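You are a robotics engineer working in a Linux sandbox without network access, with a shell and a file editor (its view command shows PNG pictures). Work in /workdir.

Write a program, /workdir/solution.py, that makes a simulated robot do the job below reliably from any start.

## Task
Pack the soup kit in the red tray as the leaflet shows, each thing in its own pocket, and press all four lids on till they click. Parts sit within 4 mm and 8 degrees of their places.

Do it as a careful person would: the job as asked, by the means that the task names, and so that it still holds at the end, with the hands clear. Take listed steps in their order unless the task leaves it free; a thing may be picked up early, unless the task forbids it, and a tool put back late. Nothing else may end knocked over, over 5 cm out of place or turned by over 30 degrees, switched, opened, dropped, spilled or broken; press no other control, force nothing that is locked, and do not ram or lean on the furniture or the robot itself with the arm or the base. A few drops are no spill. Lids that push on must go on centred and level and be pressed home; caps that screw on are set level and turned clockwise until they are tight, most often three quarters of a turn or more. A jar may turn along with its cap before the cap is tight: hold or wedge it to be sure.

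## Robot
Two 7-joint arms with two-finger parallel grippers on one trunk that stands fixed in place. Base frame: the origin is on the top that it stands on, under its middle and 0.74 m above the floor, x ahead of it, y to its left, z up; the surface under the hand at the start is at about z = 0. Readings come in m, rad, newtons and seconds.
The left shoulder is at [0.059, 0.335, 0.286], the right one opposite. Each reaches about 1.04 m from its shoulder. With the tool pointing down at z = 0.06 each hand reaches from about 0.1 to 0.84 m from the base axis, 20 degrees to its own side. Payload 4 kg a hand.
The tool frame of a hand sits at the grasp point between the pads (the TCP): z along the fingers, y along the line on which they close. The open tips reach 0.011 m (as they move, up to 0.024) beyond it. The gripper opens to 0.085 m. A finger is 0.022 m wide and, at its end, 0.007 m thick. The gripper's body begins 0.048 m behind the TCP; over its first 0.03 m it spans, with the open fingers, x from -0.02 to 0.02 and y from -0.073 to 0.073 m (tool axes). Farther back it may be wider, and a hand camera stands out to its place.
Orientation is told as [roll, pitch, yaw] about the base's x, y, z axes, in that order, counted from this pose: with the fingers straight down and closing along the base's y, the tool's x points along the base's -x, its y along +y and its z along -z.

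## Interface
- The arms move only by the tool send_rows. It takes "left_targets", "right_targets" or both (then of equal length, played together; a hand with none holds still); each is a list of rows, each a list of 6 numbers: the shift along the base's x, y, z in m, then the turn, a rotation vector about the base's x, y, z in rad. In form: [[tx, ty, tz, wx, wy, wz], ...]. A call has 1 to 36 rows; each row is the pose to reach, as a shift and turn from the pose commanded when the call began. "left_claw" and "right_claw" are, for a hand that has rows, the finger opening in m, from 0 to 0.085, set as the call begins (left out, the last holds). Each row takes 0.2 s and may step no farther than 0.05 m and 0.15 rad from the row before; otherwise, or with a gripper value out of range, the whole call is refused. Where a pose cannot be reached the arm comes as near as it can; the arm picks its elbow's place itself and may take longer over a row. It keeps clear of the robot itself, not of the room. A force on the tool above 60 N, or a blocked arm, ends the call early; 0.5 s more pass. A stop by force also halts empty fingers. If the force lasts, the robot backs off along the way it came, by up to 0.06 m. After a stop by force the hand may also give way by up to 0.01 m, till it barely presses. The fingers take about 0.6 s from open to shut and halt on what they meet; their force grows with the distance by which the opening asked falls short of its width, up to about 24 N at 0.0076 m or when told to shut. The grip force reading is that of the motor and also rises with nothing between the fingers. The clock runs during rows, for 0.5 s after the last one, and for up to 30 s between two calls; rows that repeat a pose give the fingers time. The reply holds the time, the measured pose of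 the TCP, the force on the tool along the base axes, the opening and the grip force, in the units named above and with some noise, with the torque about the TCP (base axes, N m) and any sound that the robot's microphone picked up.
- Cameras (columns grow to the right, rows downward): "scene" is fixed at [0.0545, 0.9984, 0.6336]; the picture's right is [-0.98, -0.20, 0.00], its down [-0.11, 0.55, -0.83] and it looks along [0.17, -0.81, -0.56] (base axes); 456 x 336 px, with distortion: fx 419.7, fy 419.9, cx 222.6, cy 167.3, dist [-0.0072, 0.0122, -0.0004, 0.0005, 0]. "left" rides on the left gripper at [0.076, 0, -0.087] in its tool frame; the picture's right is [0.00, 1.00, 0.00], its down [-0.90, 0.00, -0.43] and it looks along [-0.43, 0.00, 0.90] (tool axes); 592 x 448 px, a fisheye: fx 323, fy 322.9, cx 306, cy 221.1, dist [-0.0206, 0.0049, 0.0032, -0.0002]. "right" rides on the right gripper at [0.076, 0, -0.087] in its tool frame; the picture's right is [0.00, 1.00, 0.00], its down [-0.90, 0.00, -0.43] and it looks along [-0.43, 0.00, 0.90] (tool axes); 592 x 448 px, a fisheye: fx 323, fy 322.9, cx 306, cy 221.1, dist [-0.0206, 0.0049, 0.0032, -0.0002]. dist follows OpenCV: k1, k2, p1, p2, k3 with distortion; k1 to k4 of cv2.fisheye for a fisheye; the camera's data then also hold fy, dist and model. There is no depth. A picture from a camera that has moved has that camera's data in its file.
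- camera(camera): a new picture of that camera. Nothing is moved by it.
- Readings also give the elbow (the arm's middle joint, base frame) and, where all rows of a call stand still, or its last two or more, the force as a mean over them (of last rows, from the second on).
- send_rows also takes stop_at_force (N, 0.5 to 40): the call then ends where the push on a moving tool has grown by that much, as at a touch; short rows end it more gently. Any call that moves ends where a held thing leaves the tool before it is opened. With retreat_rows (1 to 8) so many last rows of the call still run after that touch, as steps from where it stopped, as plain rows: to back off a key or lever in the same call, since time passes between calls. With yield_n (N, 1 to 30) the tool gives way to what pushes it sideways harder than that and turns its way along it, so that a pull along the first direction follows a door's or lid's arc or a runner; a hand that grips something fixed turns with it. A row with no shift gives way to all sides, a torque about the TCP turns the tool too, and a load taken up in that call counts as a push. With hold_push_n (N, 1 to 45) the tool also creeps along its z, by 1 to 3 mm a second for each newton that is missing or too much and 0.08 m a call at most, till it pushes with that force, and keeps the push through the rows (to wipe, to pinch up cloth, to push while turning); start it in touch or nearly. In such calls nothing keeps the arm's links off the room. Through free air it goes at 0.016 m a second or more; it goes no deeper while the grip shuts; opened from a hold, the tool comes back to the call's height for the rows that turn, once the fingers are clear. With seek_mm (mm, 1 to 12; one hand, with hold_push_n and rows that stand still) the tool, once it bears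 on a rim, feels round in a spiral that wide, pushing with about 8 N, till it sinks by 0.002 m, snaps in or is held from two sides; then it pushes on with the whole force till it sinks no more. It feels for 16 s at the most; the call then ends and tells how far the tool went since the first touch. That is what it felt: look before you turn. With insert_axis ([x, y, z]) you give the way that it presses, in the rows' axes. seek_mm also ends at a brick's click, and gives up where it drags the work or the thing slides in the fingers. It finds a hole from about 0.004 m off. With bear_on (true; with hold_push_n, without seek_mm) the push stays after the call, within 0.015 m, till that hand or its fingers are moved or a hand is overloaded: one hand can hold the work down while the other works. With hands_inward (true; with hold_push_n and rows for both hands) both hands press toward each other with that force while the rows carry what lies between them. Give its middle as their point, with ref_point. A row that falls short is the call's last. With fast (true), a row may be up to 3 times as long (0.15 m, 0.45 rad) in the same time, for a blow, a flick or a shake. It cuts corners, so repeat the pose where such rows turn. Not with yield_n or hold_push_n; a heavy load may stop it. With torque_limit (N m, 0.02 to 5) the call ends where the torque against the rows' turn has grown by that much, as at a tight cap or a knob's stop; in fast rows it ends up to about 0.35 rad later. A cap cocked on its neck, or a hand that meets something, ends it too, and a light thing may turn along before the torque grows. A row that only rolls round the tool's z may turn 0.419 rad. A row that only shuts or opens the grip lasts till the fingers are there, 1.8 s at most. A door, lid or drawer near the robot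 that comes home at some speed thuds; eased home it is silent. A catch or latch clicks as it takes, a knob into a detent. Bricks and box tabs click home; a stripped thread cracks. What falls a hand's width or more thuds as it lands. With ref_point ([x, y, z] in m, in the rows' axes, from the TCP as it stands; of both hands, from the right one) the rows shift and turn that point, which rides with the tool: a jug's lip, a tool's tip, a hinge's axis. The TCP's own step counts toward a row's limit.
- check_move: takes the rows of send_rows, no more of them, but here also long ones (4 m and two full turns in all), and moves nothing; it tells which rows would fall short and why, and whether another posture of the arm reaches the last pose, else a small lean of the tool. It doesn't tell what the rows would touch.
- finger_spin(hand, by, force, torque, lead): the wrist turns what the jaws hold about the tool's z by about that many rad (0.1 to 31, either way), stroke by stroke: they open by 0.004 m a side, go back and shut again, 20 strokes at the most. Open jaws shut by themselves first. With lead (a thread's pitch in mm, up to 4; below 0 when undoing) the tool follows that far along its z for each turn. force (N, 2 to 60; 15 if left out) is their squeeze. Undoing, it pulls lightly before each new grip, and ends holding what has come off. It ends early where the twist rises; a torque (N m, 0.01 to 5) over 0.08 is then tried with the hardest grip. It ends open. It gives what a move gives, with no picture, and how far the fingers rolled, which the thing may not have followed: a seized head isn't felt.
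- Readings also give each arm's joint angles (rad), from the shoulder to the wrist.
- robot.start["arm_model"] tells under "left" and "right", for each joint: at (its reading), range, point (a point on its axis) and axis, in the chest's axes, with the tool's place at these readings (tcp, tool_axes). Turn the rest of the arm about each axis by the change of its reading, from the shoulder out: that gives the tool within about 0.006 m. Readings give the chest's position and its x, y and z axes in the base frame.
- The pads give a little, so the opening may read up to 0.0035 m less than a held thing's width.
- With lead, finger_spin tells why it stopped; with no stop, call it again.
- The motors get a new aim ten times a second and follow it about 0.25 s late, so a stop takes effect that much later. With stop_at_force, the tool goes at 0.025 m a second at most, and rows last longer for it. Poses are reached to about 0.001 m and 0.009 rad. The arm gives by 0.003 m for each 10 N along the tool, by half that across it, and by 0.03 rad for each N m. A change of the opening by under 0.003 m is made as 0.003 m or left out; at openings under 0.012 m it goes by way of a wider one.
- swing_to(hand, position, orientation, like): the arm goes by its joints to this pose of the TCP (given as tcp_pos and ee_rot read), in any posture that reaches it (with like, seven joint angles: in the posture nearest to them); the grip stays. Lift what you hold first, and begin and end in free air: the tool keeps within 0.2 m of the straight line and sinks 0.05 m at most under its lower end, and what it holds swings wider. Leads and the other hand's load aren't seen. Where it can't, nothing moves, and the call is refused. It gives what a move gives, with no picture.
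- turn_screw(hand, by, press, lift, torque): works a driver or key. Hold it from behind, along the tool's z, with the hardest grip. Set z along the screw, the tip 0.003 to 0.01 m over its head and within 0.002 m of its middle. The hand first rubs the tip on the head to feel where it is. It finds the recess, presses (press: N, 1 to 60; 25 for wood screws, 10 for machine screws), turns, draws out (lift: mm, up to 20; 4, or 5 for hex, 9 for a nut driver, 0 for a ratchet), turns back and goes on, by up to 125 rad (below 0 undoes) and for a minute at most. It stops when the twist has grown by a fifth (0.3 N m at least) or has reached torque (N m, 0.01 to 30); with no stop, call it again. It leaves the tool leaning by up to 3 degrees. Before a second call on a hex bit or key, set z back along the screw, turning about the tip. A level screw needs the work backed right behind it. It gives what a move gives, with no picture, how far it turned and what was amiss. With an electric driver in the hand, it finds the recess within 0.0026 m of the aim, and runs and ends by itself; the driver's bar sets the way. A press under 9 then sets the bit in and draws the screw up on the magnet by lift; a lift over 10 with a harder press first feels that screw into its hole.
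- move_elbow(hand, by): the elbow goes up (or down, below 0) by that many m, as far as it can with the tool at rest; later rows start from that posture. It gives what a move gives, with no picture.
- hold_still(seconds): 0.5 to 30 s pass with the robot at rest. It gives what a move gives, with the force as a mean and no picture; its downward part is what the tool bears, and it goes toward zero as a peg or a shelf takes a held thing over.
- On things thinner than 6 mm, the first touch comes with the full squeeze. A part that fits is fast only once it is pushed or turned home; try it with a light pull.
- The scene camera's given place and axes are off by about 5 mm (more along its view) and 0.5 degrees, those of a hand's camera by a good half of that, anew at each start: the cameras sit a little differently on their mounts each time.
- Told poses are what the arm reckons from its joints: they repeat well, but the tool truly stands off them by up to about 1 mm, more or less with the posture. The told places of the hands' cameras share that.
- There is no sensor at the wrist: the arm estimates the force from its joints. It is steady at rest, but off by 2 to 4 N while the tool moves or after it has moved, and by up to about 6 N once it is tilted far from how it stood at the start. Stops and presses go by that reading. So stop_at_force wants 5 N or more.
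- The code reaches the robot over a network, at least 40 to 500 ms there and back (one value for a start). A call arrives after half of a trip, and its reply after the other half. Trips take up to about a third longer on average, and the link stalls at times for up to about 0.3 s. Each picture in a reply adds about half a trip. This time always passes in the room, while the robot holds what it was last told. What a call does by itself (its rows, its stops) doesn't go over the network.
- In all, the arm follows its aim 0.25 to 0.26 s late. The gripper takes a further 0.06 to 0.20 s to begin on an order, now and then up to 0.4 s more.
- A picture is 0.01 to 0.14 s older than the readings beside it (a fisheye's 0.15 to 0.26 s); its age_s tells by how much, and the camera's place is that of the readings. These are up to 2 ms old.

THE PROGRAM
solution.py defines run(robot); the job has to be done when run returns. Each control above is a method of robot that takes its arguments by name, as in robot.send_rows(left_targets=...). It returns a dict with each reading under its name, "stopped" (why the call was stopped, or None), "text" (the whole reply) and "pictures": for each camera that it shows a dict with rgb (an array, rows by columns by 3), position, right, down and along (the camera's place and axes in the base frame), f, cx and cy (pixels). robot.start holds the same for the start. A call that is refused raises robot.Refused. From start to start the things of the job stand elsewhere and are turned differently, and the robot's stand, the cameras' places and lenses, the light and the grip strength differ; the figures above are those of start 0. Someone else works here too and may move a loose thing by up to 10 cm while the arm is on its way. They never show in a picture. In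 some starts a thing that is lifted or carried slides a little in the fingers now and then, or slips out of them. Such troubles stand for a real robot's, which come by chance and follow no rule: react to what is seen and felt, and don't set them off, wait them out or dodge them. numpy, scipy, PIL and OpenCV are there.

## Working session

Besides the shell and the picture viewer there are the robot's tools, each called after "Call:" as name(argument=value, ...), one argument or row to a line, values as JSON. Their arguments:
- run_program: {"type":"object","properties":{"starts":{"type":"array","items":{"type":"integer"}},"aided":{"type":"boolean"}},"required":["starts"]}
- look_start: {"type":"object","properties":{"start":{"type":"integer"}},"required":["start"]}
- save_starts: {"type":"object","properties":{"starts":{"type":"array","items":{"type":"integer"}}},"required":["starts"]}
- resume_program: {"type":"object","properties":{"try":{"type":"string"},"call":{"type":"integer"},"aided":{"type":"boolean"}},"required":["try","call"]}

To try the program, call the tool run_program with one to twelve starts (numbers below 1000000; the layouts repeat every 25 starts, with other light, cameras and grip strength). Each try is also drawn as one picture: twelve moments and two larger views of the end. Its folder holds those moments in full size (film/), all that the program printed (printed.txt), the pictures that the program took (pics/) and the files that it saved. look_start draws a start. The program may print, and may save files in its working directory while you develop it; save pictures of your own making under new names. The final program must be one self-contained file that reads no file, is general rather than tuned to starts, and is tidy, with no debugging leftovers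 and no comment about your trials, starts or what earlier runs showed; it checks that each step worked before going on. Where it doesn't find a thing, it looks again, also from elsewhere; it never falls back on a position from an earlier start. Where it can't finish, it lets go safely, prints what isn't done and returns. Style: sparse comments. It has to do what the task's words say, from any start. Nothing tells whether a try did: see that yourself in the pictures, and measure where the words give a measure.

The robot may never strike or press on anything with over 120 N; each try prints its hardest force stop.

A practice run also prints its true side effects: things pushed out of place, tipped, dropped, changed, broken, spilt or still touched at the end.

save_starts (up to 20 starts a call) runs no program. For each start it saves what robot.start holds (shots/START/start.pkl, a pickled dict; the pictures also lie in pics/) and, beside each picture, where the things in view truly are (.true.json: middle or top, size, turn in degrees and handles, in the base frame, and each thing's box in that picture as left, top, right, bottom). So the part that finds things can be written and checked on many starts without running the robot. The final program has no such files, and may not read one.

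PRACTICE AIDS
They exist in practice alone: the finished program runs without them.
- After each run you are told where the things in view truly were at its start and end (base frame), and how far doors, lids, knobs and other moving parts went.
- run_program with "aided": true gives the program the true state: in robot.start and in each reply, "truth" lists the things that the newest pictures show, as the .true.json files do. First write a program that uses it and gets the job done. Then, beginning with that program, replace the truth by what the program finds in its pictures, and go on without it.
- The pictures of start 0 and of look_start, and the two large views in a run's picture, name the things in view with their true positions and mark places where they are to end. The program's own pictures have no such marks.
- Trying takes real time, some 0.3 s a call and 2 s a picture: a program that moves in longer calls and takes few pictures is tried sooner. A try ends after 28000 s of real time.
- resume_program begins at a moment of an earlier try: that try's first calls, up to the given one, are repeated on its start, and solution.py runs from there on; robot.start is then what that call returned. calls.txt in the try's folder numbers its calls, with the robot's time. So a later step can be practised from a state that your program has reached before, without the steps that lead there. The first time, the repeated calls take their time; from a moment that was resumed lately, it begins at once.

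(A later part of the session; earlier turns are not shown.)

```bash
cd /workdir && cat src/c_things.py src/d_world.py
```

```text
# ---------------------------------------------------------------- the things


@dataclass(eq=False)
class Kind:
    """Half sizes, the inset of rounded edges and the depths past the middle that the fingertips may reach are in mm.

    Colours are tones of the top's middle, the top's rim and the rest.
    """
    name: str
    form: str
    half: tuple
    middle: tuple = None
    rim: tuple = None
    rest: tuple = None
    depths: tuple = (5, 3.5)
    taper: float = 1.0
    soft: bool = False
    inset: float = 0.0

    def __post_init__(self):
        self.half = np.array(self.half) / 1000
        self.width = 2 * self.half[1]
        corners = np.array([[1, 1, 0], [-1, 1, 0], [-1, -1, 0], [1, -1, 0]]) if self.form == "box" else ring(28)
        top = (corners + UP) * self.half
        foot = top * [self.taper, self.taper, -1]
        onward = np.roll(top, -1, 0) - top
        side = unit(np.cross(top - foot, -onward))
        up = np.tile(UP, (len(top), 1))
        level = 1 if self.form != "box" else 7 if self.width < 0.1 else 30
        lines = [(top, onward, up, side, level), (foot, onward * self.taper, -up, side, level),
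                 (foot, top - foot, side, np.roll(side, 1, 0), int(self.half[2] / 0.003))]
        edges = [(start + run * (k + 0.5) / count, unit(run), a, b)
                 for start, run, a, b, count in lines for k in range(count)]
        self.points, self.tangents, self.face_a, self.face_b = map(np.vstack, zip(*edges))
        self.corners = np.vstack([top, foot])
        self.visible = self.points * (1 - self.inset / 1000 / self.half)
        patches = [(top * [0.45, 0.45, 0.9], up, self.middle), (top * [0.95, 0.95, 1], up, self.rim),
                   ((top + foot + onward) / 2, side, self.rest), (foot * [0.5, 0.5, 1], -up, self.rest)]
        self.patches = [patch for patch in patches if patch[2]]


CREAM, FRIED = (5.25, 0.04, 0.1), (5.07, 0.26, 0.66)
BLACK_BALL = Kind("black ball", "ball", (14, 14, 13), (4.5, 0.01, 0.04))
WHITE_BALL = Kind("white ball", "ball", (14.2, 14.2, 13), CREAM)
LIME = Kind("lime", "ball", (13.3, 13.3, 13), (4.62, -0.32, 0.52))
EGG = Kind("egg", "ball", (11.6, 11.6, 11.5), (4.59, 0.28, 0.37))
TOFU = Kind("tofu", "box", (15, 15, 12), FRIED, rest=FRIED, depths=(2, -1, -4), soft=True, inset=1.1)
DUMPLING = Kind("dumpling", "round", (15, 15, 14), (5.15, 0.12, 0.2), (5.0, 0.08, 0.5), (5.0, 0.1, 0.58),
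                depths=(5, 2, -1), taper=0.86, soft=True)
WHITE_POT = Kind("white pot", "round", (20.5, 20.5, 13), (4.64, 0.79, 0.58), (5.15, 0.03, 0.03), depths=(3, 0, -3), taper=0.85)
YELLOW_POT = Kind("yellow pot", "round", (20.5, 20.5, 13), (4.62, 0.34, 0.57), (4.88, 0.13, 0.6), depths=(3, 0, -3), taper=0.85)
BLUE_POT = Kind("blue pot", "round", (20.5, 20.5, 13), CREAM, (4.87, -0.22, -0.3), depths=(3, 0, -3), taper=0.85)
POT_LID = Kind("pot lid", "round", (23, 23, 4.5), depths=(2.8, 1.5, 0))
HANDLE = Kind("tray lid", "box", (35, 11, 10.5), (5.3, 0, 0), depths=(6.5,), inset=1.1)
LEAFLET = Kind("leaflet", "box", (150, 210, 1))
MAT = Kind("mat", "box", (158, 358.5, 0.1))


@dataclass(eq=False)
class Thing:
    kind: Kind
    pos: np.ndarray
    axes: np.ndarray
    score: float = 0.0

    @property
    def tilt(self):
        return np.arccos(np.clip(self.axes[2, 2], -1, 1))


def outline(kind, pos, axes, eye):
    """Edge points, tangents and weights of a thing at many poses, as seen from the eye."""
    if kind.form == "ball":
        ray = unit(pos - eye)[:, None]
        a = unit(np.cross(ray, [0.6, 0.8, 0.0]))
        b = np.cross(ray, a)
        c, s = ring(40).T[:2, :, None]
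        return pos[:, None] + kind.half[0] * (a * c + b * s), b * c - a * s, np.ones((len(pos), 40))
    to_eye = (eye - pos)[:, None] @ axes - kind.points
    a, b = (dot(to_eye, face) > 0 for face in (kind.face_a, kind.face_b))
    crease = dot(kind.face_a, kind.face_b) < 0.8
    weight = (a != b) + 0.6 * ((a == b) & crease & (a | (kind is POT_LID)))
    turned = axes.transpose(0, 2, 1)
    return pos[:, None] + kind.visible @ turned, kind.tangents @ turned, weight


def edge_match(kind, pos, axes, views):
    """How well the pictures' edges follow the outline, from 0 to 1, for many poses."""
    total, count = np.zeros(len(pos)), 1e-6
    for view in views:
        points, tangents, weight = outline(kind, pos, axes, view.pos)
        used = weight > 0
        uv, normal = view.across(points[used], tangents[used])
        du, dv = (sample(slope, uv) * SLOPE_UNIT for slope in view.slope)
        across = length(du * normal[:, :1] + dv * normal[:, 1:])
        along = length(dv * normal[:, :1] - du * normal[:, 1:])
        strength = np.zeros(weight.shape)
        strength[used] = (across - along) / (across + (0.015 if kind in (POT_LID, WHITE_BALL) else 0.03))
        weight[used] *= sample(view.free, uv)
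        total, count = total + (strength * weight).sum(1), count + weight.sum(1)
    return total / np.maximum(count, 15 * len(views))


def fit(thing, views, spread, frame=np.eye(3), rest=None, rounds=9):
    """Searches round the thing's pose; spread is in mm and degrees along the frame's axes."""
    random = np.random.default_rng(0)
    sigma = np.array(spread) * np.repeat([0.001, PI / 180], 3)
    mean, cov = np.zeros(6), np.diag(sigma ** 2)

    def poses(x):
        pos, axes = thing.pos + x[:, :3] @ frame.T, turn(x[:, 3:] @ frame.T) @ thing.axes
        if rest:
            pos[:, 2] = rest(thing.kind, pos, axes) + x[:, 2]
        return pos, axes

    for _ in range(rounds):
        x = random.multivariate_normal(mean, cov, 24 * np.count_nonzero(sigma) + 8)
        x[0] = mean
        score = edge_match(thing.kind, *poses(x), views) - 0.002 * ((x / (sigma + 1e-6)) ** 2).sum(1)
        best = x[np.argsort(-score)[:len(x) // 8]]
        mean, cov = best.mean(0), 0.25 * cov + 0.9 * np.cov(best.T)
    pos, axes = poses(mean[None])
    return Thing(thing.kind, pos[0], axes[0], edge_match(thing.kind, pos, axes, views)[0])


def colour_miss(thing, views, over=np.max):
    """How far the colours seen are from the kind's own, from 0 to 1."""
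    kind, misses = thing.kind, []
    for points, normals, colour in kind.patches:
        seen = []
        for view in views:
            if kind.form == "ball":
                at, facing = thing.pos + ring(8) * kind.half * 0.55, True
            else:
                at = thing.pos + points @ thing.axes.T
                facing = normals @ thing.axes.T @ unit(view.pos - thing.pos) > 0.35
            rgb, free = view.colours(at)
            seen += list(tones(rgb[free & facing]))
        if len(seen) > 3:
            square = (((np.array(seen) - colour) / [0.45, 0.13, 0.16]) ** 2).sum(1)
            misses.append(np.median(square / (square + 6)))
    return over(misses) if misses else 0.3 * bool(kind.patches)
# ---------------------------------------------------------------- the table

POCKETS = [(WHITE_POT, 48, 74), (YELLOW_POT, 48, 16), (BLUE_POT, 48, -42),
           (POT_LID, 48, 74), (POT_LID, 48, 16), (POT_LID, 48, -42),
           (WHITE_BALL, -60, 84), (WHITE_BALL, -60, 42), (WHITE_BALL, -60, 0),
           (BLACK_BALL, -18, 84), (BLACK_BALL, -18, 42), (BLACK_BALL, -18, 0),
           (TOFU, -58, -84), (TOFU, -58, -42), (DUMPLING, -12, -84), (DUMPLING, -12, -42),
           (LIME, 31, -86), (EGG, 65, -86), (HANDLE, 0, 0)]
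SEAT_HEIGHT = {POT_LID: 0.024, HANDLE: 0.052}
COVER_HALF = np.array([0.112, 0.087, 0.0055])
POSTS = [(0.06, 0.33), (0.06, -0.33), (0.0, 0.0)]


def block(points, centre, axes, half, rounded=False):
    """Signed distance to a box, or to a cylinder round the box's z."""
    q = abs((points - centre) @ axes) - half
    if rounded:
        q = np.stack([np.hypot(q[..., 0] + half[0], q[..., 1] + half[1]) - half[0], q[..., 2]], -1)
    return length(np.maximum(q, 0)) + np.minimum(q.max(-1), 0)


def distance_to(thing, points):
    if thing.kind.form == "ball":
        return length(points - thing.pos) - thing.kind.half[0]
    return block(points, thing.pos, thing.axes, thing.kind.half, thing.kind.form == "round")


def depth_in(xy, middle, yaw, half):
    """How far points lie inside a rectangle."""
    return (half - abs((xy[..., :2] - middle) @ yawed(yaw)[:2, :2])).min(-1)


def find_mat(views):
    """Middle, heading and half size of the green mat."""
    rgb, seen = AREA.mosaic(views, MAT_TOP)
    _, red, yellow = np.moveaxis(tones(rgb), -1, 0)
    green = AREA.at(MAT_TOP)[opened(closed(seen & (red < -0.12) & (yellow > -0.2), 3), 19) > 0][::7]
    if len(green) < 500:
        raise Trouble("the mat is not in sight")
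    frames = yawed(np.radians(np.arange(-90, 90, 0.5)))
    low, high = np.percentile(green @ frames, [0.2, 99.8], axis=1)
    k = abs((high - low) / 2 - MAT.half).sum(1).argmin()
    mat = fit(Thing(MAT, frames[k] @ (low[k] + high[k]) / 2, frames[k]), views[::2], (3, 3, 0, 0, 0, 0.5))
    return mat.pos[:2], heading(mat.axes), MAT.half[:2]


class World:
    """What is known of the table: mat, tray, leaflet, cloth, the loose things and the packed ones."""

    def __init__(self, views, tray, packed):
        self.loose, self.strays, self.packed = [], [], packed
        self.set_tray(tray)
        self.mat = find_mat(views)
        self.leaflet = self.find_leaflet(views)

        rgb, seen = AREA.mosaic(views, 0.03)
        points = AREA.at(0.0)
        heap = seen & (tones(rgb)[..., 1] > 0.3) & (self.in_tray(points) < -0.03) & (self.to_leaflet(points) > 0.03)
        heap = opened(closed(heap, 5), 25) | closed(heap, 5) & cv2.dilate(opened(heap, 25), np.ones((21, 21)))
        self.cloth = (distance_transform_edt(1 - heap) - distance_transform_edt(heap)).astype(np.float32) * AREA.step

    def set_tray(self, pose):
        self.tray = pose
        self.seats = [Thing(kind, placed(np.array([x / 1000, y / 1000, FLOOR + SEAT_HEIGHT.get(kind, kind.half[2])]), pose),
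                            yawed(pose[2] + PI / 2)) for kind, x, y in POCKETS]

    def find_leaflet(self, views):
        middle, yaw, half = self.mat
        lean = pitched(-PI / 3)
        x, y, turned = (a.ravel() for a in np.meshgrid(np.arange(0, 0.035, 0.003), np.arange(-0.1, 0.1, 0.002),
                                                       yaw + np.array([-0.04, -0.02, 0, 0.02, 0.04])))
        axes = yawed(turned) @ lean
        pos = placed(np.c_[half[0] + x, y, 0 * x], [*middle, yaw]) + axes[:, :, 0] * LEAFLET.half[0] + UP * 0.003
        best = edge_match(LEAFLET, pos, axes, views[::2]).argmax()
        return Thing(LEAFLET, pos[best], axes[best])

    def to_leaflet(self, points):
        depth = 0.08
        sheet = self.leaflet
        return block(points, sheet.pos - depth * sheet.axes[:, 2], sheet.axes, LEAFLET.half + [0, 0.002, depth])

    def to_fixtures(self, points):
        cloth = map_coordinates(self.cloth, np.moveaxis(points[..., :2] - AREA.lo, -1, 0) / AREA.step, order=1, mode="nearest")
        z = points[..., 2]
        posts = [length(points[..., :2] - xy) - 0.05 for xy in POSTS]
        return np.min([self.to_leaflet(points), np.maximum(cloth + 0.25 * (z - 0.03), z - 0.13), *posts], 0)

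    def in_tray(self, points):
        return depth_in(points, self.tray[:2], self.tray[2], TRAY_HALF)

    def ground(self, points, margin=0.0, floor=FLOOR):
        z = np.where(self.in_tray(points) > 0, floor, MAT_TOP * (depth_in(points, *self.mat) > -margin))
        for handle in self.of(HANDLE):
            on_top = depth_in(points, handle.pos[:2], heading(handle.axes), COVER_HALF[:2]) > -margin
            z = np.where(on_top, handle.pos[2] - HANDLE.half[2], z)
        return z

    def rest(self, kind, pos, axes):
        """Heights at which things at these places and turns lie on the ground."""
        if kind.form == "ball":
            return self.ground(pos, 0.005) + kind.half[2]
        if kind is HANDLE:
            return MAT_TOP + 2 * COVER_HALF[2] + kind.half[2]
        points = kind.points @ np.swapaxes(axes, -1, -2)
        return (self.ground(pos[..., None, :] + points, -0.001) - points[..., 2]).max(-1)

    def of(self, kind):
        return [thing for thing in self.loose if thing.kind is kind]

    def covered(self):
        return any(self.in_tray(handle.pos) > -0.085 and handle.pos[2] > 0.04 for handle in self.of(HANDLE))

    def things(self):
        return self.loose + self.strays + [self.seats[index] for index in self.packed]

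    def height_of(self, points):
        return np.min(points[:, 2] - self.ground(points, 0.003, POCKET_TOP))

    def room_round(self, points, without=None):
        """Least distance of points from the tray's walls and from the things."""
        low = points[points[:, 2] < 0.085]
        if not len(low):
            return 0.03
        middle = low[low[:, 2].argmin()]
        depth = self.in_tray(low)
        wall = np.maximum(depth - WALL if self.in_tray(middle) > 0 else -depth, low[:, 2] - RIM)
        near = [thing for thing in self.things() if thing is not without and length(thing.pos - middle) < 0.14]
        return min([wall.min()] + [distance_to(thing, low).min() for thing in near])

    def free_spots(self, near):
        """A few clear places on the mat, the handiest first."""
        points = AREA.at(MAT_TOP + 0.01)[::5, ::5].reshape(-1, 3)
        gaps = [depth_in(points, *self.mat) + 0.01, -self.in_tray(points), self.to_fixtures(points) - 0.04]
        gaps += [distance_to(thing, points) for thing in self.loose if thing is not near]
        gaps += [0.01 - depth_in(points, handle.pos[:2], heading(handle.axes), COVER_HALF[:2]) for handle in self.of(HANDLE)]
        reach = np.array([length(points[:, :2] - SHOULDER[:2] * [1, side]) for side in (1, -1)])
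        cost = (length(points - near.pos) + length(points[:, :2] - self.tray[:2]) + abs(points[:, 0] - 0.36)
                - 25 * np.minimum(np.min(gaps, 0), 0.05) + (abs(reach - 0.48).min(0) > 0.19))
        spots = []
        for _ in range(3):
            spots.append(points[cost.argmin()])
            cost[length(points - spots[-1]) < 0.05] = np.inf
        return spots

    def best_views(self, views, pos, count=4):
        """The nearest and steepest views with a clear sight of a place."""
        def worth(view):
            sight = np.linspace(pos, view.pos, 24)[3:]
            in_view = view.colours(pos + ring(8) * 0.024)[1].mean() - 0.7
            return in_view * unit(view.pos - pos)[2] ** 2 / length(view.pos - pos) * (self.to_fixtures(sight).min() > 0.01)

        return [view for view in sorted(views, key=worth, reverse=True)[:count] if worth(view) > 0]

    def spots(self, views, grid, height, shapes):
        """Places where the views show one of the level outlines at this height, the clearest first."""
        points = grid.at(cv2.blur(self.ground(grid.at(0.0)), (7, 7)) + height)
        total, weight = 0j, 0.1
        for view in views:
            rgb, free = view.colours(points)
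            dx, dy = np.gradient(tones(rgb), axis=(0, 1))
            doubled = dot(dx + 1j * dy, dx + 1j * dy)
            w = cv2.erode(free.astype(np.float32), None) * steepness(view, points)
            total, weight = total + w * doubled / (abs(doubled) + 0.02 ** 2), weight + w
        scores = []
        for kind, yaw in shapes:
            patch = Grid((-0.04, -0.04), (0.041, 0.041), grid.step).at(0.0)
            distance = block(patch, 0, yawed(yaw), kind.half + UP, kind.form != "box")
            dx, dy = np.gradient(distance)
            kernel = np.exp(-(distance / 0.002) ** 2 + 2j * np.arctan2(dy, dx))
            scores.append(sum(cv2.filter2D(part(total / weight), -1, part(kernel) / abs(kernel).sum())
                              for part in (np.real, np.imag)))
        score = np.max(scores, 0)
        peaks = (score == maximum_filter(score, 15)) & (score > 0.36) & (self.to_fixtures(points) > 0.005)
        order = np.argsort(-score[peaks])
        return points[peaks][order], np.argmax(scores, 0)[peaks][order]

    def find_handle(self, views, grid):
        shapes = [(HANDLE, yaw) for yaw in np.arange(-8, 8) * PI / 16]
        guesses = [self.judge(Thing(HANDLE, spot, yawed(shapes[k][1])), self.best_views(views, spot), (3, 3, 0, 0, 0, 4))
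                   for spot, k in zip(*self.spots(views, grid, 0.03, shapes))
                   if self.in_tray(spot) < -0.04 and self.best_views(views, spot)]
        return [handle for handle in sorted(guesses, key=by_score)[-1:] if handle.score > 0.3]

    def judge(self, thing, views, spread, resting=True, doubt=0.0):
        thing = fit(thing, views, spread, rest=resting and self.rest)
        thing.score -= 0.6 * colour_miss(thing, views) + doubt
        return thing

    def identify(self, kind, spot, views):
        """The best pose of this kind of thing near a spot: flat, leaning on an edge, or on its side."""
        def posed(axes):
            return Thing(kind, np.r_[spot[:2], self.rest(kind, spot, axes)], axes)

        rough = [colour_miss(posed(axes), views, np.min) for axes in [np.eye(3), pitched(PI)][:1 + kind.soft]]
        if min(rough) > 0.5:
            return Thing(kind, spot, np.eye(3), -1)
        spin = 12 * (kind.form == "box")
        starts = yawed(np.arange(4) * PI / 8) if spin else [np.eye(3)]
        best = max((self.judge(posed(axes), views, (3, 3, 0, 0, 0, spin)) for axes in starts), key=by_score)
        if self.in_tray(spot) > 0:
            lean = 10 * (kind.form != "ball")
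            raised = [replace(posed(axes), pos=best.pos + 0.007 * UP) for axes in starts]
            best = max([best] + [self.judge(thing, views, (3, 3, 5, lean, lean, spin), False, 0.03) for thing in raised], key=by_score)
            best.score -= 0.3 * (kind is POT_LID)  # an empty pocket looks much like a clear lid
        if kind.form == "ball":
            return best
        rim = ring(24) * (length(kind.corners[0, :2]) + 0.004)
        heights = self.ground(best.pos + rim)
        others = []
        if np.ptp(heights) > 0.005:
            lean = turn(0.4 * unit(np.cross((heights - heights.mean()) @ rim, UP)))
            others += [self.judge(posed(lean @ axes), views, (3, 3, 2.5, 7, 7, spin)) for axes in starts]
            others.append(self.judge(best, views, (2, 2, 6, 0, 0, 0)))
        if kind.soft and best.score < 0.5:
            others += [self.judge(posed(yawed(a) @ pitched(PI / 2)), views, (3, 3, 0, 0, 0, 15)) for a in np.arange(8) * PI / 4]
            others.append(self.judge(posed(pitched(PI) @ best.axes), views, (3, 3, 0, 0, 0, spin)))
        return max([best] + [replace(thing, score=thing.score - 0.02 - 0.08 * (thing.tilt > 3)) for thing in others], key=by_score)

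    def detect(self, views, grid, kinds):
        """The things that the views show in the grid, at most as many as are listed in kinds."""
        spots = []
        for spot in np.vstack([self.spots(views, grid, height, [(kind, 0) for kind in pair])[0]
                               for height, pair in ((0.024, (DUMPLING, BLUE_POT)), (0.011, (LIME, POT_LID)))]):
            if all(length(spot[:2] - other[:2]) > 0.006 for other, _ in spots):
                spots.append((spot, self.best_views(views, spot)))
        found, kinds = [], list(kinds)

        def free(pos):
            return all(distance_to(thing, pos) > 0.007 for thing in found + self.things())

        # A filling can pass for a white ball and any round thing for a lid, so these come last.
        for group in ([k for k in dict.fromkeys(kinds) if k not in (WHITE_BALL, POT_LID)], [WHITE_BALL], [POT_LID]):
            guesses = [self.identify(kind, spot, near) for spot, near in spots if near and free(spot)
                       for kind in group if kind in kinds]
            for thing in sorted(guesses, key=by_score, reverse=True):
                if thing.kind in kinds and thing.score > 0.25 and free(thing.pos):
                    kinds.remove(thing.kind)
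                    found.append(thing)
        return found

    def note_strays(self, view, pos):
        """Looks round a place for things that someone has put there since the survey."""
        self.strays = []
        kinds = [thing.kind for thing in self.loose if thing.kind not in SEAT_HEIGHT]
        self.strays = [thing for thing in self.detect([view], Grid(pos[:2] - 0.08, pos[:2] + 0.08, 0.002), kinds) if thing.score > 0.4]


def by_score(thing):
    return thing.score
```

```bash
cd /workdir && cat src/e_plan.py
```

```text
# ---------------------------------------------------------------- planning

CARRY = 0.062
SPINS = np.arange(24) * PI / 12


@dataclass(eq=False)
class Grasp:
    """How a thing is held: its middle in the tool frame, and the tool's axes in its own frame."""
    hand: Hand
    kind: Kind
    offset: np.ndarray
    axes: np.ndarray

    def tool(self, pos, frame):
        axes = frame @ self.axes
        return pos - axes @ self.offset, axes

    def points(self):
        """Corners of the held thing in the tool frame."""
        if self.kind is HANDLE:
            return self.offset + (box_points(-COVER_HALF, COVER_HALF, 0.06) - 0.016 * UP) @ self.axes
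        return self.offset + self.kind.corners @ self.axes


def angle_between(a, b):
    return np.arccos(np.clip((np.einsum("...ij,...ij", a, b) - 1) / 2, -1, 1))


def slant(axes):
    return np.arccos(np.clip(-axes[..., 2, 2], -1, 1))


def held_width(kind):
    return kind.width - 0.0025 * kind.soft


def spread(kind, tight):
    return kind.width + (0.012 if not tight or kind is HANDLE else 0.004 if kind.form == "round" and not kind.soft else 0.003)


def alike(thing):
    """All the frames of a thing that can't be told from its own."""
    kind = thing.kind
    if kind.form != "box":
        return yawed(np.arctan2(thing.axes[1, 2], thing.axes[0, 2]) * (thing.tilt > 0.01)) @ pitched(thing.tilt) @ yawed(SPINS)
    frames = thing.axes @ yawed(SPINS[::12 if kind is HANDLE else 6])
    return np.vstack([frames, frames @ pitched(PI)]) if kind is TOFU else frames


def pose_cost(world, hand, pos, axes, finger_points, without=None):
    """Zero for an easy pose, more as the joints or the room get tight, infinite if it can't be taken."""
    tips = pos + finger_points @ axes.T
    if world.height_of(tips) < 0.001:
        return np.inf
    slack = hand.slack(pos, axes)
    gap = world.room_round(tips, without)
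    inside = world.in_tray(tips[tips[:, 2].argmin()]) > 0
    if slack < 0.04 or gap < (0.0003 if inside else -0.003):
        return np.inf
    body = pos + BODY @ axes.T
    room = min(world.height_of(body), world.room_round(body), world.to_fixtures(np.vstack([tips[::3], body])).min())
    if room < 0.004:
        return np.inf
    wanted = 0.003 if inside else 0.006
    return 6 * max(0.2 - slack, 0) + 800 * max(wanted - gap, 0) + 1500 * max(0.001 - gap, 0) + 150 * max(0.025 - room, 0)


def cheapest(options, rate, bound=np.inf):
    """The (cost, option) with the least sum of its own first entry and its rating, or (inf, None)."""
    best = np.inf, None
    for option in sorted(options, key=lambda option: option[0]):
        if option[0] >= min(best[0], bound):
            break
        cost = option[0] + rate(*option[1:])
        if cost < min(best[0], bound):
            best = cost, option[1:]
    return best


def seat_options(world, index):
    """(cost, middle, frame) of the ways to hold a thing as it is let go in its pocket."""
    seat = world.seats[index]
    kind = seat.kind
    if kind.form == "ball":
        inward = unit(np.sign(np.r_[world.tray[:2] - seat.pos[:2], 0]))
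        # Where the fingers find no room beside it, a ball is let go just over its pocket.
        return [(600 * shift + 200 * rise, seat.pos + shift * inward + rise * UP, frame)
                for rise in (0, 0.026) for shift in (0, 0.001, 0.002) for frame in yawed(SPINS)]
    frames = [frame for frame in alike(seat) if frame[2, 2] > 0]
    options = [(0, seat.pos, frame) for frame in frames]
    if kind is TOFU:  # rolled away from a wall, the outer finger clears it
        for roll in (0.24, -0.24, 0.32, -0.32):
            for frame in frames @ turn([roll, 0, 0]):
                rise = kind.half[0] * np.sin(abs(roll))
                options.append((4 * abs(roll), seat.pos + kind.half[2] * (frame[:, 2] - UP) + rise * UP, frame))
    return options


def spare_options(world, thing):
    """Ways to set a thing down on the mat; one that stands on its head is first laid on its side."""
    kind = thing.kind
    frames = yawed(SPINS)
    if kind is DUMPLING and thing.tilt > 2.2:
        frames = np.vstack([frames @ pitched(PI / 2), frames @ pitched(-PI / 2)])
    height = MAT_TOP - np.min(kind.corners @ frames[0][2])
    return [(0.5 * rank, np.r_[spot[:2], height], frame) for rank, spot in enumerate(world.free_spots(thing)) for frame in frames]


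def plan_put(world, grasp, options, like, without=None, bound=np.inf):
    """(cost, (TCP, axes)) of the best way to let go, lifted as far as the fingertips need."""
    kind = grasp.kind
    points = fingers(held_width(kind), spread(kind, True))
    lowest = 0.0 if kind in SEAT_HEIGHT else 0.001
    poses = []
    for cost, middle, frame in options:
        pos, axes = grasp.tool(middle, frame)
        floor = POCKET_TOP if world.in_tray(middle) > 0 else MAT_TOP
        lift = max(lowest, floor + 0.0012 - pos[2] - np.min(points @ axes[2]))
        if lift < 0.006:
            cost += 200 * (lift - lowest) + 3 * slant(axes) ** 2 + 0.25 * angle_between(axes, like)
            poses.append((cost, pos + lift * UP, axes))
    return cheapest(poses, lambda pos, axes: pose_cost(world, grasp.hand, pos, axes, points, without), bound)


def plan_transfer(world, hands, thing, options, pitches, failed):
    """(cost, grasp, TCP and axes for the pick) of the best way to take a thing to one of the options."""
    kind, frames = thing.kind, alike(thing)
    points = fingers(held_width(kind), spread(kind, world.in_tray(thing.pos) > 0))
    styles = [(2 * rank + 0.7 * k + 0.04 * side ** 2 * (1 + 2 * kind.soft) + 0.001 * abs(pitch), hand, depth, side, pitch)
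              for rank, hand in zip((0, 0.25), hands) for k, depth in enumerate(kind.depths)
              for side in (0, 3, -3, 6, -6) for pitch in pitches]
    best = np.inf, None, None
    for prior, hand, depth, side, pitch in sorted(styles, key=lambda style: style[0]):
        offset = np.array([side / 1000, 0, tip_reach(held_width(kind)) - depth / 1000])
        grasp = Grasp(hand, kind, offset, tool_axes(0, np.radians(pitch)))
        places, turns = grasp.tool(thing.pos, frames)
        costs = prior + 5 * slant(turns) ** 2 + 3 * abs(turns[:, 2, 1]) + 0.25 * angle_between(turns, hand.axes)
        costs += sum(1.5 * (angle_between(turns, axes) < 0.4) for who, axes in failed if who is hand)
        picks = [pick for pick in zip(costs, places, turns) if slant(pick[2]) < 0.96]
        cost, pick = cheapest(picks, lambda pos, axes: pose_cost(world, hand, pos, axes, points, thing), best[0])
        if pick:
            cost += plan_put(world, grasp, options, pick[1], thing, best[0] - cost)[0]
            if cost < best[0]:
                best = cost, grasp, pick
    return best


def plan_look(world, hand, target, toward, like, load):
    """A pose whose camera sees the target from near the given direction, with the tool turned like the given one."""
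    points = np.vstack([fingers(float(hand.opening)), load])
    yaws = yawed(heading(like @ DOWN_TOOL) + SPINS)
    options = []
    for pitch in (0,) if len(load) else (0, 0.3, -0.3, 0.6, -0.6):
        for axes in yaws @ tool_axes(0, pitch):
            bottom = np.min(np.vstack([points, BODY]) @ axes[2]) - CAMERA_AT @ axes[2]
            for off in (0, 0.2, 0.42):
                back = axes @ [np.sin(off), 0, -np.cos(off)]
                for more in (0, 0.05):
                    distance = max(0.17, (CARRY - bottom - target[2]) / back[2]) + more
                    cost = 6 * length(back - toward) + abs(pitch) + 0.8 * angle_between(axes, like) + 20 * more
                    options.append((cost, target + distance * back - axes @ CAMERA_AT, axes))
    pose = cheapest(options, lambda pos, axes: pose_cost(world, hand, pos, axes, points))[1]
    if pose is None:
        raise Trouble("no place to look from")
    return pose


def plan_route(world, hand, pos, axes, load):
    """Poses that lead up, across and down: straight, or turning in the free lane down the table's middle."""
    points = np.vstack([fingers(float(hand.opening))[::4], load])

    def ways_out(pos, axes):
        top = np.r_[pos[:2], max(pos[2], CARRY - np.min(np.vstack([points, BODY]) @ axes[2]))]
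        lane = np.r_[np.clip(pos[0], 0.33, 0.40), top[1:]]
        home = np.r_[lane[0], hand.side * max(hand.side * pos[1], -0.18), top[2]]
        return [[(p, axes) for p in way] for way in ([top], [top, lane], [top, home])]

    def rate(route):
        legs = [hand.way(a, b, 0.04, 0.3) for a, b in zip(route, route[1:])]
        costs = [min(pose_cost(world, hand, *pose, points), 50) for leg in legs for pose in zip(*leg)]
        return max(costs[:-1], default=0)

    routes = [out + back[::-1] for out in ways_out(hand.pos, hand.axes) for back in ways_out(pos, axes)]
    options = [(0.1 * len(route) + 2 * length(np.diff([p for p, _ in route], axis=0)).sum(), route) for route in routes]
    return cheapest(options, rate)[1][0] + [(pos, axes)]
```

```bash
cd /workdir && cat src/f_job.py
```

```text
# ---------------------------------------------------------------- the job

# Camera place, quarter turns and pitch of the pictures that cover the table.
SURVEY = {"right": [((0.40, -0.20), 3), ((0.24, -0.12), 3), ((0.24, 0.14), 3), ((0.36, 0.22), 1), ((0.22, 0.06), 1), ((0.25, -0.18), 1)],
          "left": [((0.36, 0.28), 3), ((0.33, 0.50), 3), ((0.46, 0.50), 1), ((0.33, 0.42), 1)]}
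PARKED = {"left": (np.array([0.33, 0.54, 0.30]), tool_axes(-PI / 2, 0.1)), "right": (np.array([0.40, -0.40, 0.30]), tool_axes(PI))}
NOTHING = np.zeros((0, 3))
LIMIT = 6


class Packer:
    def __init__(self, robot):
        self.robot = robot
        self.left, self.right = Hand(robot, "left"), Hand(robot, "right")
        self.hand = self.left
        self.world, self.held, self.packed = None, None, set()
        self.taken, self.failed = None, []

    # moving

    def hands(self):
        return [self.hand, self.left if self.hand is self.right else self.right]

    def load(self):
        return self.held.points() if self.held else NOTHING

    def travel(self, pos, axes):
        hand = self.hand
        for stop in plan_route(self.world, hand, pos, axes, self.load()):
            if length(stop[0] - hand.pos) > 0.002 or angle_between(stop[1], hand.axes) > 0.02:
                hand.move(*stop, step=0.02 if self.held else 0.035)
                hand.raise_elbow()
        if length(pos - hand.pos) > 0.003:
            hand.move(pos, axes)
        if length(pos - hand.pos) > 0.006:
            raise Trouble("the arm falls short of its aim")

    def use(self, hand):
        if hand is not self.hand:
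            self.travel(*PARKED[self.hand.name])
            self.hand = hand

    def above(self, pos, axes, along=UP):
        """The pose drawn back till hand and load clear the tray's rim."""
        points = np.vstack([fingers(float(self.hand.opening)), self.load()])
        return pos + along * max(CARRY - pos[2] - np.min(points @ axes[2]), 0.025) / along[2]

    # looking

    def look_at(self, target, toward=UP, like=None):
        like = self.hand.axes if like is None else like
        self.travel(*plan_look(self.world, self.hand, target, toward, like, self.load()))
        return self.hand.look()

    def overview(self, hand, shift):
        views = []
        for xy, quarters in SURVEY[hand.name]:
            axes = tool_axes(-quarters * PI / 2, 0.25)
            hand.swing(np.r_[xy, 0.32] + shift - axes @ CAMERA_AT, axes)
            views.append(hand.look())
        return views

    def calibrate(self, hand, tray):
        """Finds how the camera sits on the hand from pictures of the tray all round."""
        views = []
        for k in range(4):
            axes = tool_axes(-PI / 2 * (k + (hand is self.left)))
            for back, side, z in ((0.06, 0.0, 0.19), (0.12, 0.08 * (-1) ** k, 0.30)):
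                pos = np.r_[min(tray[0], 0.39), tray[1], z] + axes @ ([back, side, 0] - CAMERA_AT)
                hand.swing(pos, axes)
                views.append(hand.look())
        if not hand.mount.any() and fit_tray(views, tray, calibrate=True) is None:
            raise Trouble("the tray was lost from sight")
        return views

    def survey(self, shift):
        """Looks over the whole table with both hands and finds everything afresh."""
        if self.world:
            self.travel(*PARKED[self.hand.name])
        for hand in (self.left, self.right):
            hand.grip(0.085)
        self.left.swing(*PARKED["left"])
        views, tray = [self.left.look()], None
        for hand in (self.right, self.left):
            self.hand = hand
            if hand is self.right:
                views += self.overview(hand, shift)
                tray = find_tray(views)
                if tray is None and self.world:
                    tray = self.world.tray
                if tray is None:
                    raise Trouble("the tray is not in sight")
            if hand is self.right or not hand.mount.any():
                views += self.calibrate(hand, tray)
            if hand is self.left:
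                views += self.overview(hand, shift)
            else:
                hand.swing(*PARKED[hand.name])
        for view in views:
            view.mount(view.hand.mount)
        tray = fit_tray(views[1:], tray)
        if tray is None:
            raise Trouble("the tray is not in sight")
        world = World(views, tray, self.packed)
        world.loose = world.find_handle(views, AREA)
        world.loose += world.detect(views, AREA, [POCKETS[index][0] for index in self.missing()[:-1]])
        self.world = world

    def missing(self):
        return [index for index in range(len(POCKETS)) if index not in self.packed]

    def track_tray(self, views):
        tray = fit_tray(views, self.world.tray)
        if tray is None:
            raise Trouble("the tray has moved")
        self.world.set_tray(tray)

    def locate(self, thing, like):
        """Measures a loose thing from straight above, and from the sides if it may not lie flat."""
        world = self.world
        views = [self.look_at(thing.pos, like=like)]
        if thing.kind is HANDLE:
            found = world.judge(thing, views, (3, 3, 0, 0, 0, 3))
        else:
            uneven = thing.tilt > 0.1 or np.ptp(world.ground(thing.pos + ring(12) * 0.028)) > 0.005
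            if uneven and thing.kind.form != "ball" or world.in_tray(thing.pos) > 0:
                out = thing.axes[:, 2]
                sides = ring(4 if thing.tilt > 0.8 else 2) @ yawed(np.arctan2(out[1], out[0])).T
                views += [self.look_at(thing.pos, unit(UP + 0.75 * side)) for side in sides]
            found = world.identify(thing.kind, thing.pos, views)
        if found.score < (0.15 if thing.kind.patches else 0.28):
            raise Trouble(f"the {thing.kind.name} is not where it was")
        thing.pos, thing.axes, thing.score = found.pos, found.axes, found.score
        world.note_strays(views[0], thing.pos)

    def inspect(self, index):
        world = self.world
        inward = unit(np.r_[world.tray[:2] - world.seats[index].pos[:2], 0])
        views = [self.look_at(world.seats[index].pos, toward) for toward in (UP, unit(UP + 0.45 * inward))]
        self.track_tray(views)
        self.check_pocket(index, views, 0.003)

    def inspect_all(self):
        """Checks all the food once more before the tray is shut."""
        world, views = self.world, []
        indices = sorted(self.packed)[6:]
        for pos in (world.seats[index].pos for index in indices):
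            if all(unit(view.pos - pos)[2] < 0.93 for view in world.best_views(views, pos)):
                views.append(self.look_at(pos))
        self.track_tray(views)
        for index in indices:
            self.check_pocket(index, world.best_views(views, world.seats[index].pos, 3), 0.004)

    def check_pocket(self, index, views, tolerance):
        """Counts the pocket as packed, or a thing that sits badly in it as loose again."""
        world, seat = self.world, self.world.seats[index]
        kind = seat.kind
        lean, spin = 5 * (kind.form != "ball"), 3 * (kind is TOFU)
        flat = fit(seat, views, (2, 2, 0, 0, 0, spin))
        free = fit(flat, views, (1.5, 1.5, 3, lean, lean, spin))
        off = length(flat.pos - seat.pos)
        self.packed.discard(index)
        if free.score - 0.6 * colour_miss(free, views) < 0.3:
            raise Trouble(f"the {kind.name} is not in its pocket")
        if free.score > flat.score + 0.1:
            world.loose.append(free)
        elif off > 0.005 or off > tolerance and plan_transfer(world, self.hands(), flat, seat_options(world, index), [0], [])[1]:
            world.loose.append(flat)
        else:
            self.packed.add(index)
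        return flat

    def check_hold(self, view):
        hand, grasp = self.hand, self.held
        expected = Thing(grasp.kind, hand.pos + hand.axes @ grasp.offset, hand.axes @ grasp.axes.T)
        seen = fit(expected, [view], (0, 0, 3, 0, 0, 0))
        if seen.score < 0.28:
            raise Trouble(f"the {grasp.kind.name} is not where it was in the fingers")
        if length(seen.pos - expected.pos) > 0.0042:
            grasp.offset = (seen.pos - hand.pos) @ hand.axes
            raise Trouble(f"the {grasp.kind.name} has slid in the fingers")

    # handling

    def plan(self, thing, index, hands):
        """A grasp that takes the thing to its pocket, or else one that stands it upright on the mat first."""
        world, kind = self.world, thing.kind
        if thing.tilt < 0.1:
            cost, grasp, pick = plan_transfer(world, hands, thing, seat_options(world, index), [0], self.failed)
            if grasp and pose_cost(world, grasp.hand, *pick, fingers(kind.width), thing) < 3:
                return grasp, pick, True
        pitches = [0, 12, -12, 24, -24, 34, -34, 45, -45] + [56, -56, 135, -135] * kind.soft
        cost, grasp, pick = plan_transfer(world, hands, thing, spare_options(world, thing), pitches, self.failed)
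        if grasp is None:
            raise Trouble(f"the {kind.name} is out of reach")
        return grasp, pick, False

    def close_on(self, kind):
        """Lids are gripped hard, to be pressed on; food is held as lightly as will do."""
        hand = self.hand
        if kind in SEAT_HEIGHT:
            hand.grip(0.0)
        elif kind.form == "round" and not kind.soft:
            hand.grip(kind.width - 0.006)
        else:
            hand.grip(kind.width + (0.0005 if kind.soft else 0.002))
            if hand.opening > kind.width + 0.004:
                raise Trouble(f"the {kind.name} lies askew in the fingers")
            hand.clasp(0.45 if kind.soft else 1.5, kind.width - 0.006)
        if not -0.006 < hand.opening - kind.width < 0.004 or hand.pinch < 0.3:
            raise Trouble(f"the {kind.name} was missed")

    def pick(self, thing, grasp, pos, axes):
        world, hand, kind = self.world, self.hand, thing.kind
        back = unit(UP - axes[2, 1] * axes[:, 1])
        hand.grip(spread(kind, world.in_tray(thing.pos) > 0))
        hover = self.above(pos, axes, back)
        self.travel(hover, axes)
        hand.settle(hover, axes)
        view = hand.look()
        seen = fit(thing, [view], (2, 2, 0, 0, 0, 0))
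        if seen.score < 0.15 or length(seen.pos - thing.pos) > 0.005:
            raise Trouble(f"the {kind.name} has moved")
        world.note_strays(view, thing.pos)
        tips = pos + fingers(float(hand.opening)) @ axes.T
        if any(distance_to(stray, tips).min() < 0 for stray in world.strays) or not hand.lower(pos, axes):
            raise Trouble(f"something is in the way at the {kind.name}")
        hand.settle(pos, axes, 0.001)
        self.close_on(kind)
        world.loose.remove(thing)
        self.held = replace(grasp, offset=(thing.pos - hand.pos) @ hand.axes * [1, 0, 1])
        hand.move(self.above(pos, axes), axes, step=0.008)

    def bring(self, options):
        """Carries the held thing over the best of the options and returns the pose for letting go."""
        pose = plan_put(self.world, self.held, options, self.hand.axes)[1]
        if pose is None:
            raise Trouble(f"there is no room to set the {self.held.kind.name} down")
        hover = self.above(*pose)
        self.travel(hover, pose[1])
        self.hand.settle(hover, pose[1])
        return pose

    def let_go(self):
        hand, kind = self.hand, self.held.kind
        self.held = None
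        hand.grip(spread(kind, True))
        hand.move(self.above(hand.pos, hand.axes, unit(UP - hand.axes[2, 1] * hand.axes[:, 1])), step=0.005)

    def set_aside(self, thing):
        hand, grasp = self.hand, self.held
        options = [(0, thing.pos, thing.axes @ spin) for spin in yawed(SPINS[::12])] if thing.kind is HANDLE else spare_options(self.world, thing)
        pos, axes = self.bring(options)
        hand.lower(pos, axes)
        self.world.loose.append(Thing(thing.kind, pos + axes @ grasp.offset, axes @ grasp.axes.T))
        self.let_go()

    def aim(self, index):
        """Measures the held thing's place again, with the hand turned as it will be there."""
        world = self.world
        pose = plan_put(world, self.held, seat_options(world, index), self.hand.axes)[1]
        if pose is None:
            raise Trouble(f"there is no room for the {self.held.kind.name}")
        seat = world.seats[index]
        target = seat.pos if seat.kind is POT_LID else np.r_[(seat.pos[:2] + world.tray[:2]) / 2, 0.03]
        view = self.look_at(target, like=pose[1])
        self.check_hold(view)
        if seat.kind is not POT_LID:
            self.track_tray([view])
            return seat_options(world, index)
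        pot = world.seats[index - 3]
        found = fit(pot, [view], (2, 2, 0, 0, 0, 0))
        if found.score < 0.3:
            raise Trouble("the pot has moved")
        return [(cost, pos + found.pos - pot.pos, frame) for cost, pos, frame in seat_options(world, index)]

    def turn_over(self):
        """Passes a pot lid to the other hand, which takes it from the far side."""
        giver, taker = self.hands()
        grasp, meeting = self.held, np.array([0.42, 0.0, 0.28])
        self.travel(*PARKED[giver.name])
        taker.grip(spread(POT_LID, False))
        axes = turn([-giver.side * PI / 2, 0, 0]) @ tool_axes(giver.side * PI / 2)
        giver.swing(meeting - axes @ grasp.offset, axes)
        middle = giver.pos + giver.axes @ grasp.offset
        axes = turn([-taker.side * PI / 2, 0, 0]) @ DOWN_TOOL
        grasp = Grasp(taker, POT_LID, UP * grasp.offset[2], DOWN_TOOL)
        pos = middle - axes @ grasp.offset
        taker.swing(pos - 0.08 * axes[:, 2], axes)
        for back in (0.02, 0, 0):
            taker.slide(pos - back * axes[:, 2])
        taker.grip(0.0)
        giver.grip(spread(POT_LID, False))
        giver.slide(giver.pos - 0.08 * giver.axes[:, 2])
        self.hand, self.held = taker, grasp
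        for hand in (giver, taker):
            hand.swing(*PARKED[hand.name])

    def put_in(self, index):
        hand = self.hand
        pos, axes = self.bring(self.aim(index))
        entry = pos + 0.010 * UP
        if hand.lower(entry, axes):
            hand.settle(entry, axes)
        hand.lower(pos, axes, 0.0015)
        if hand.pos[2] - pos[2] > 0.005:
            raise Trouble(f"the {self.held.kind.name} does not go into its pocket")
        self.let_go()
        self.inspect(index)

    def press_on(self, index):
        """Feels for the place where the lid sinks over the rim, and presses there till it clicks."""
        hand = self.hand
        pos, axes = self.bring(self.aim(index))
        hand.clicked, touches = False, []
        reach = 0.0022 if self.held.kind is HANDLE else 0.0014
        for offset in np.vstack([[0, 0, 0], ring(6)[[0, 3, 1, 4, 2, 5]] @ axes.T * reach, [0, 0, 0]]):
            at = pos + offset
            entry = at + UP * (max(touches, default=0.003) + 0.007)
            if not touches:
                hand.lower(entry, axes)
            hand.move(hand.pos * [1, 1, 0] + UP * entry[2], axes)
            hand.settle(entry, axes, 0.0004)
            hand.lower(at + 0.003 * UP, axes, 0.001)
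            touches.append(hand.pos[2] - pos[2])
            if touches[-1] < max(0.0048, max(touches) - 0.0025):
                for push in np.arange(0.003, 0.0085, 0.001):
                    if hand.clicked or hand.force[2] > 28:
                        break
                    hand.move(np.r_[at[:2], hand.pos[2] - push], axes, step=0.002)
            if hand.clicked:
                self.packed.add(index)
                return self.let_go()
        if self.held.kind is POT_LID and min(touches) > 0.0048:  # it lies on the rim with its top
            hand.move(self.above(pos, axes), axes, step=0.008)
            self.turn_over()
        raise Trouble(f"the {self.held.kind.name} does not go on")

    def transfer(self, index):
        world, kind = self.world, POCKETS[index][0]
        if not world.of(kind):
            raise Trouble(f"no {kind.name} is in sight")
        thing = self.taken = min(world.of(kind), key=lambda thing: length(thing.pos[:2] - world.tray[:2]))
        grasp, pick, direct = self.plan(thing, index, self.hands())
        self.use(grasp.hand)
        self.hand.grip(spread(kind, False))
        self.locate(thing, pick[1])
        grasp, pick, direct = self.plan(thing, index, [self.hand])
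        self.failed.append((self.hand, pick[1]))
        self.pick(thing, grasp, *pick)
        if not direct:
            self.set_aside(thing)
        elif kind in SEAT_HEIGHT:
            self.press_on(index)
        else:
            self.put_in(index)
        self.failed.clear()

    def recover(self):
        """Sets down what is still held and draws the hand back."""
        hand = self.hand
        if self.held and hand.opening > self.held.kind.width - 0.008:
            try:
                self.set_aside(self.taken)
            except Trouble as trouble:
                print("Trouble:", trouble)
        self.held = None
        if self.world:
            if hand.pos[2] < 0.085:
                hand.grip(min(hand.opening + 0.005, 0.085))
            hand.move(self.above(hand.pos, hand.axes), step=0.008)

    def work(self):
        known, troubles = False, 0
        for _ in range(80):
            if not self.missing() or troubles > LIMIT:
                break
            try:
                if not known:
                    self.recover()
                    self.survey(0.03 * min(troubles, 1) * ring(5)[2 * troubles % 5] * [0.5, 1, 0])
                    known = True
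                if len(self.missing()) == 1 and not self.world.covered():
                    self.inspect_all()
                self.transfer(self.missing()[0])
            except (Trouble, self.robot.Refused) as trouble:
                print("Trouble:", trouble)
                known, troubles = False, troubles + 1
        self.recover()
        if self.world:
            self.travel(*PARKED[self.hand.name])


def run(robot):
    packer = Packer(robot)
    packer.work()
    missing = [POCKETS[index][0].name for index in packer.missing()]
    print("Not done: " + ", ".join(missing) if missing else "The kit is packed and all four lids have clicked.")
```

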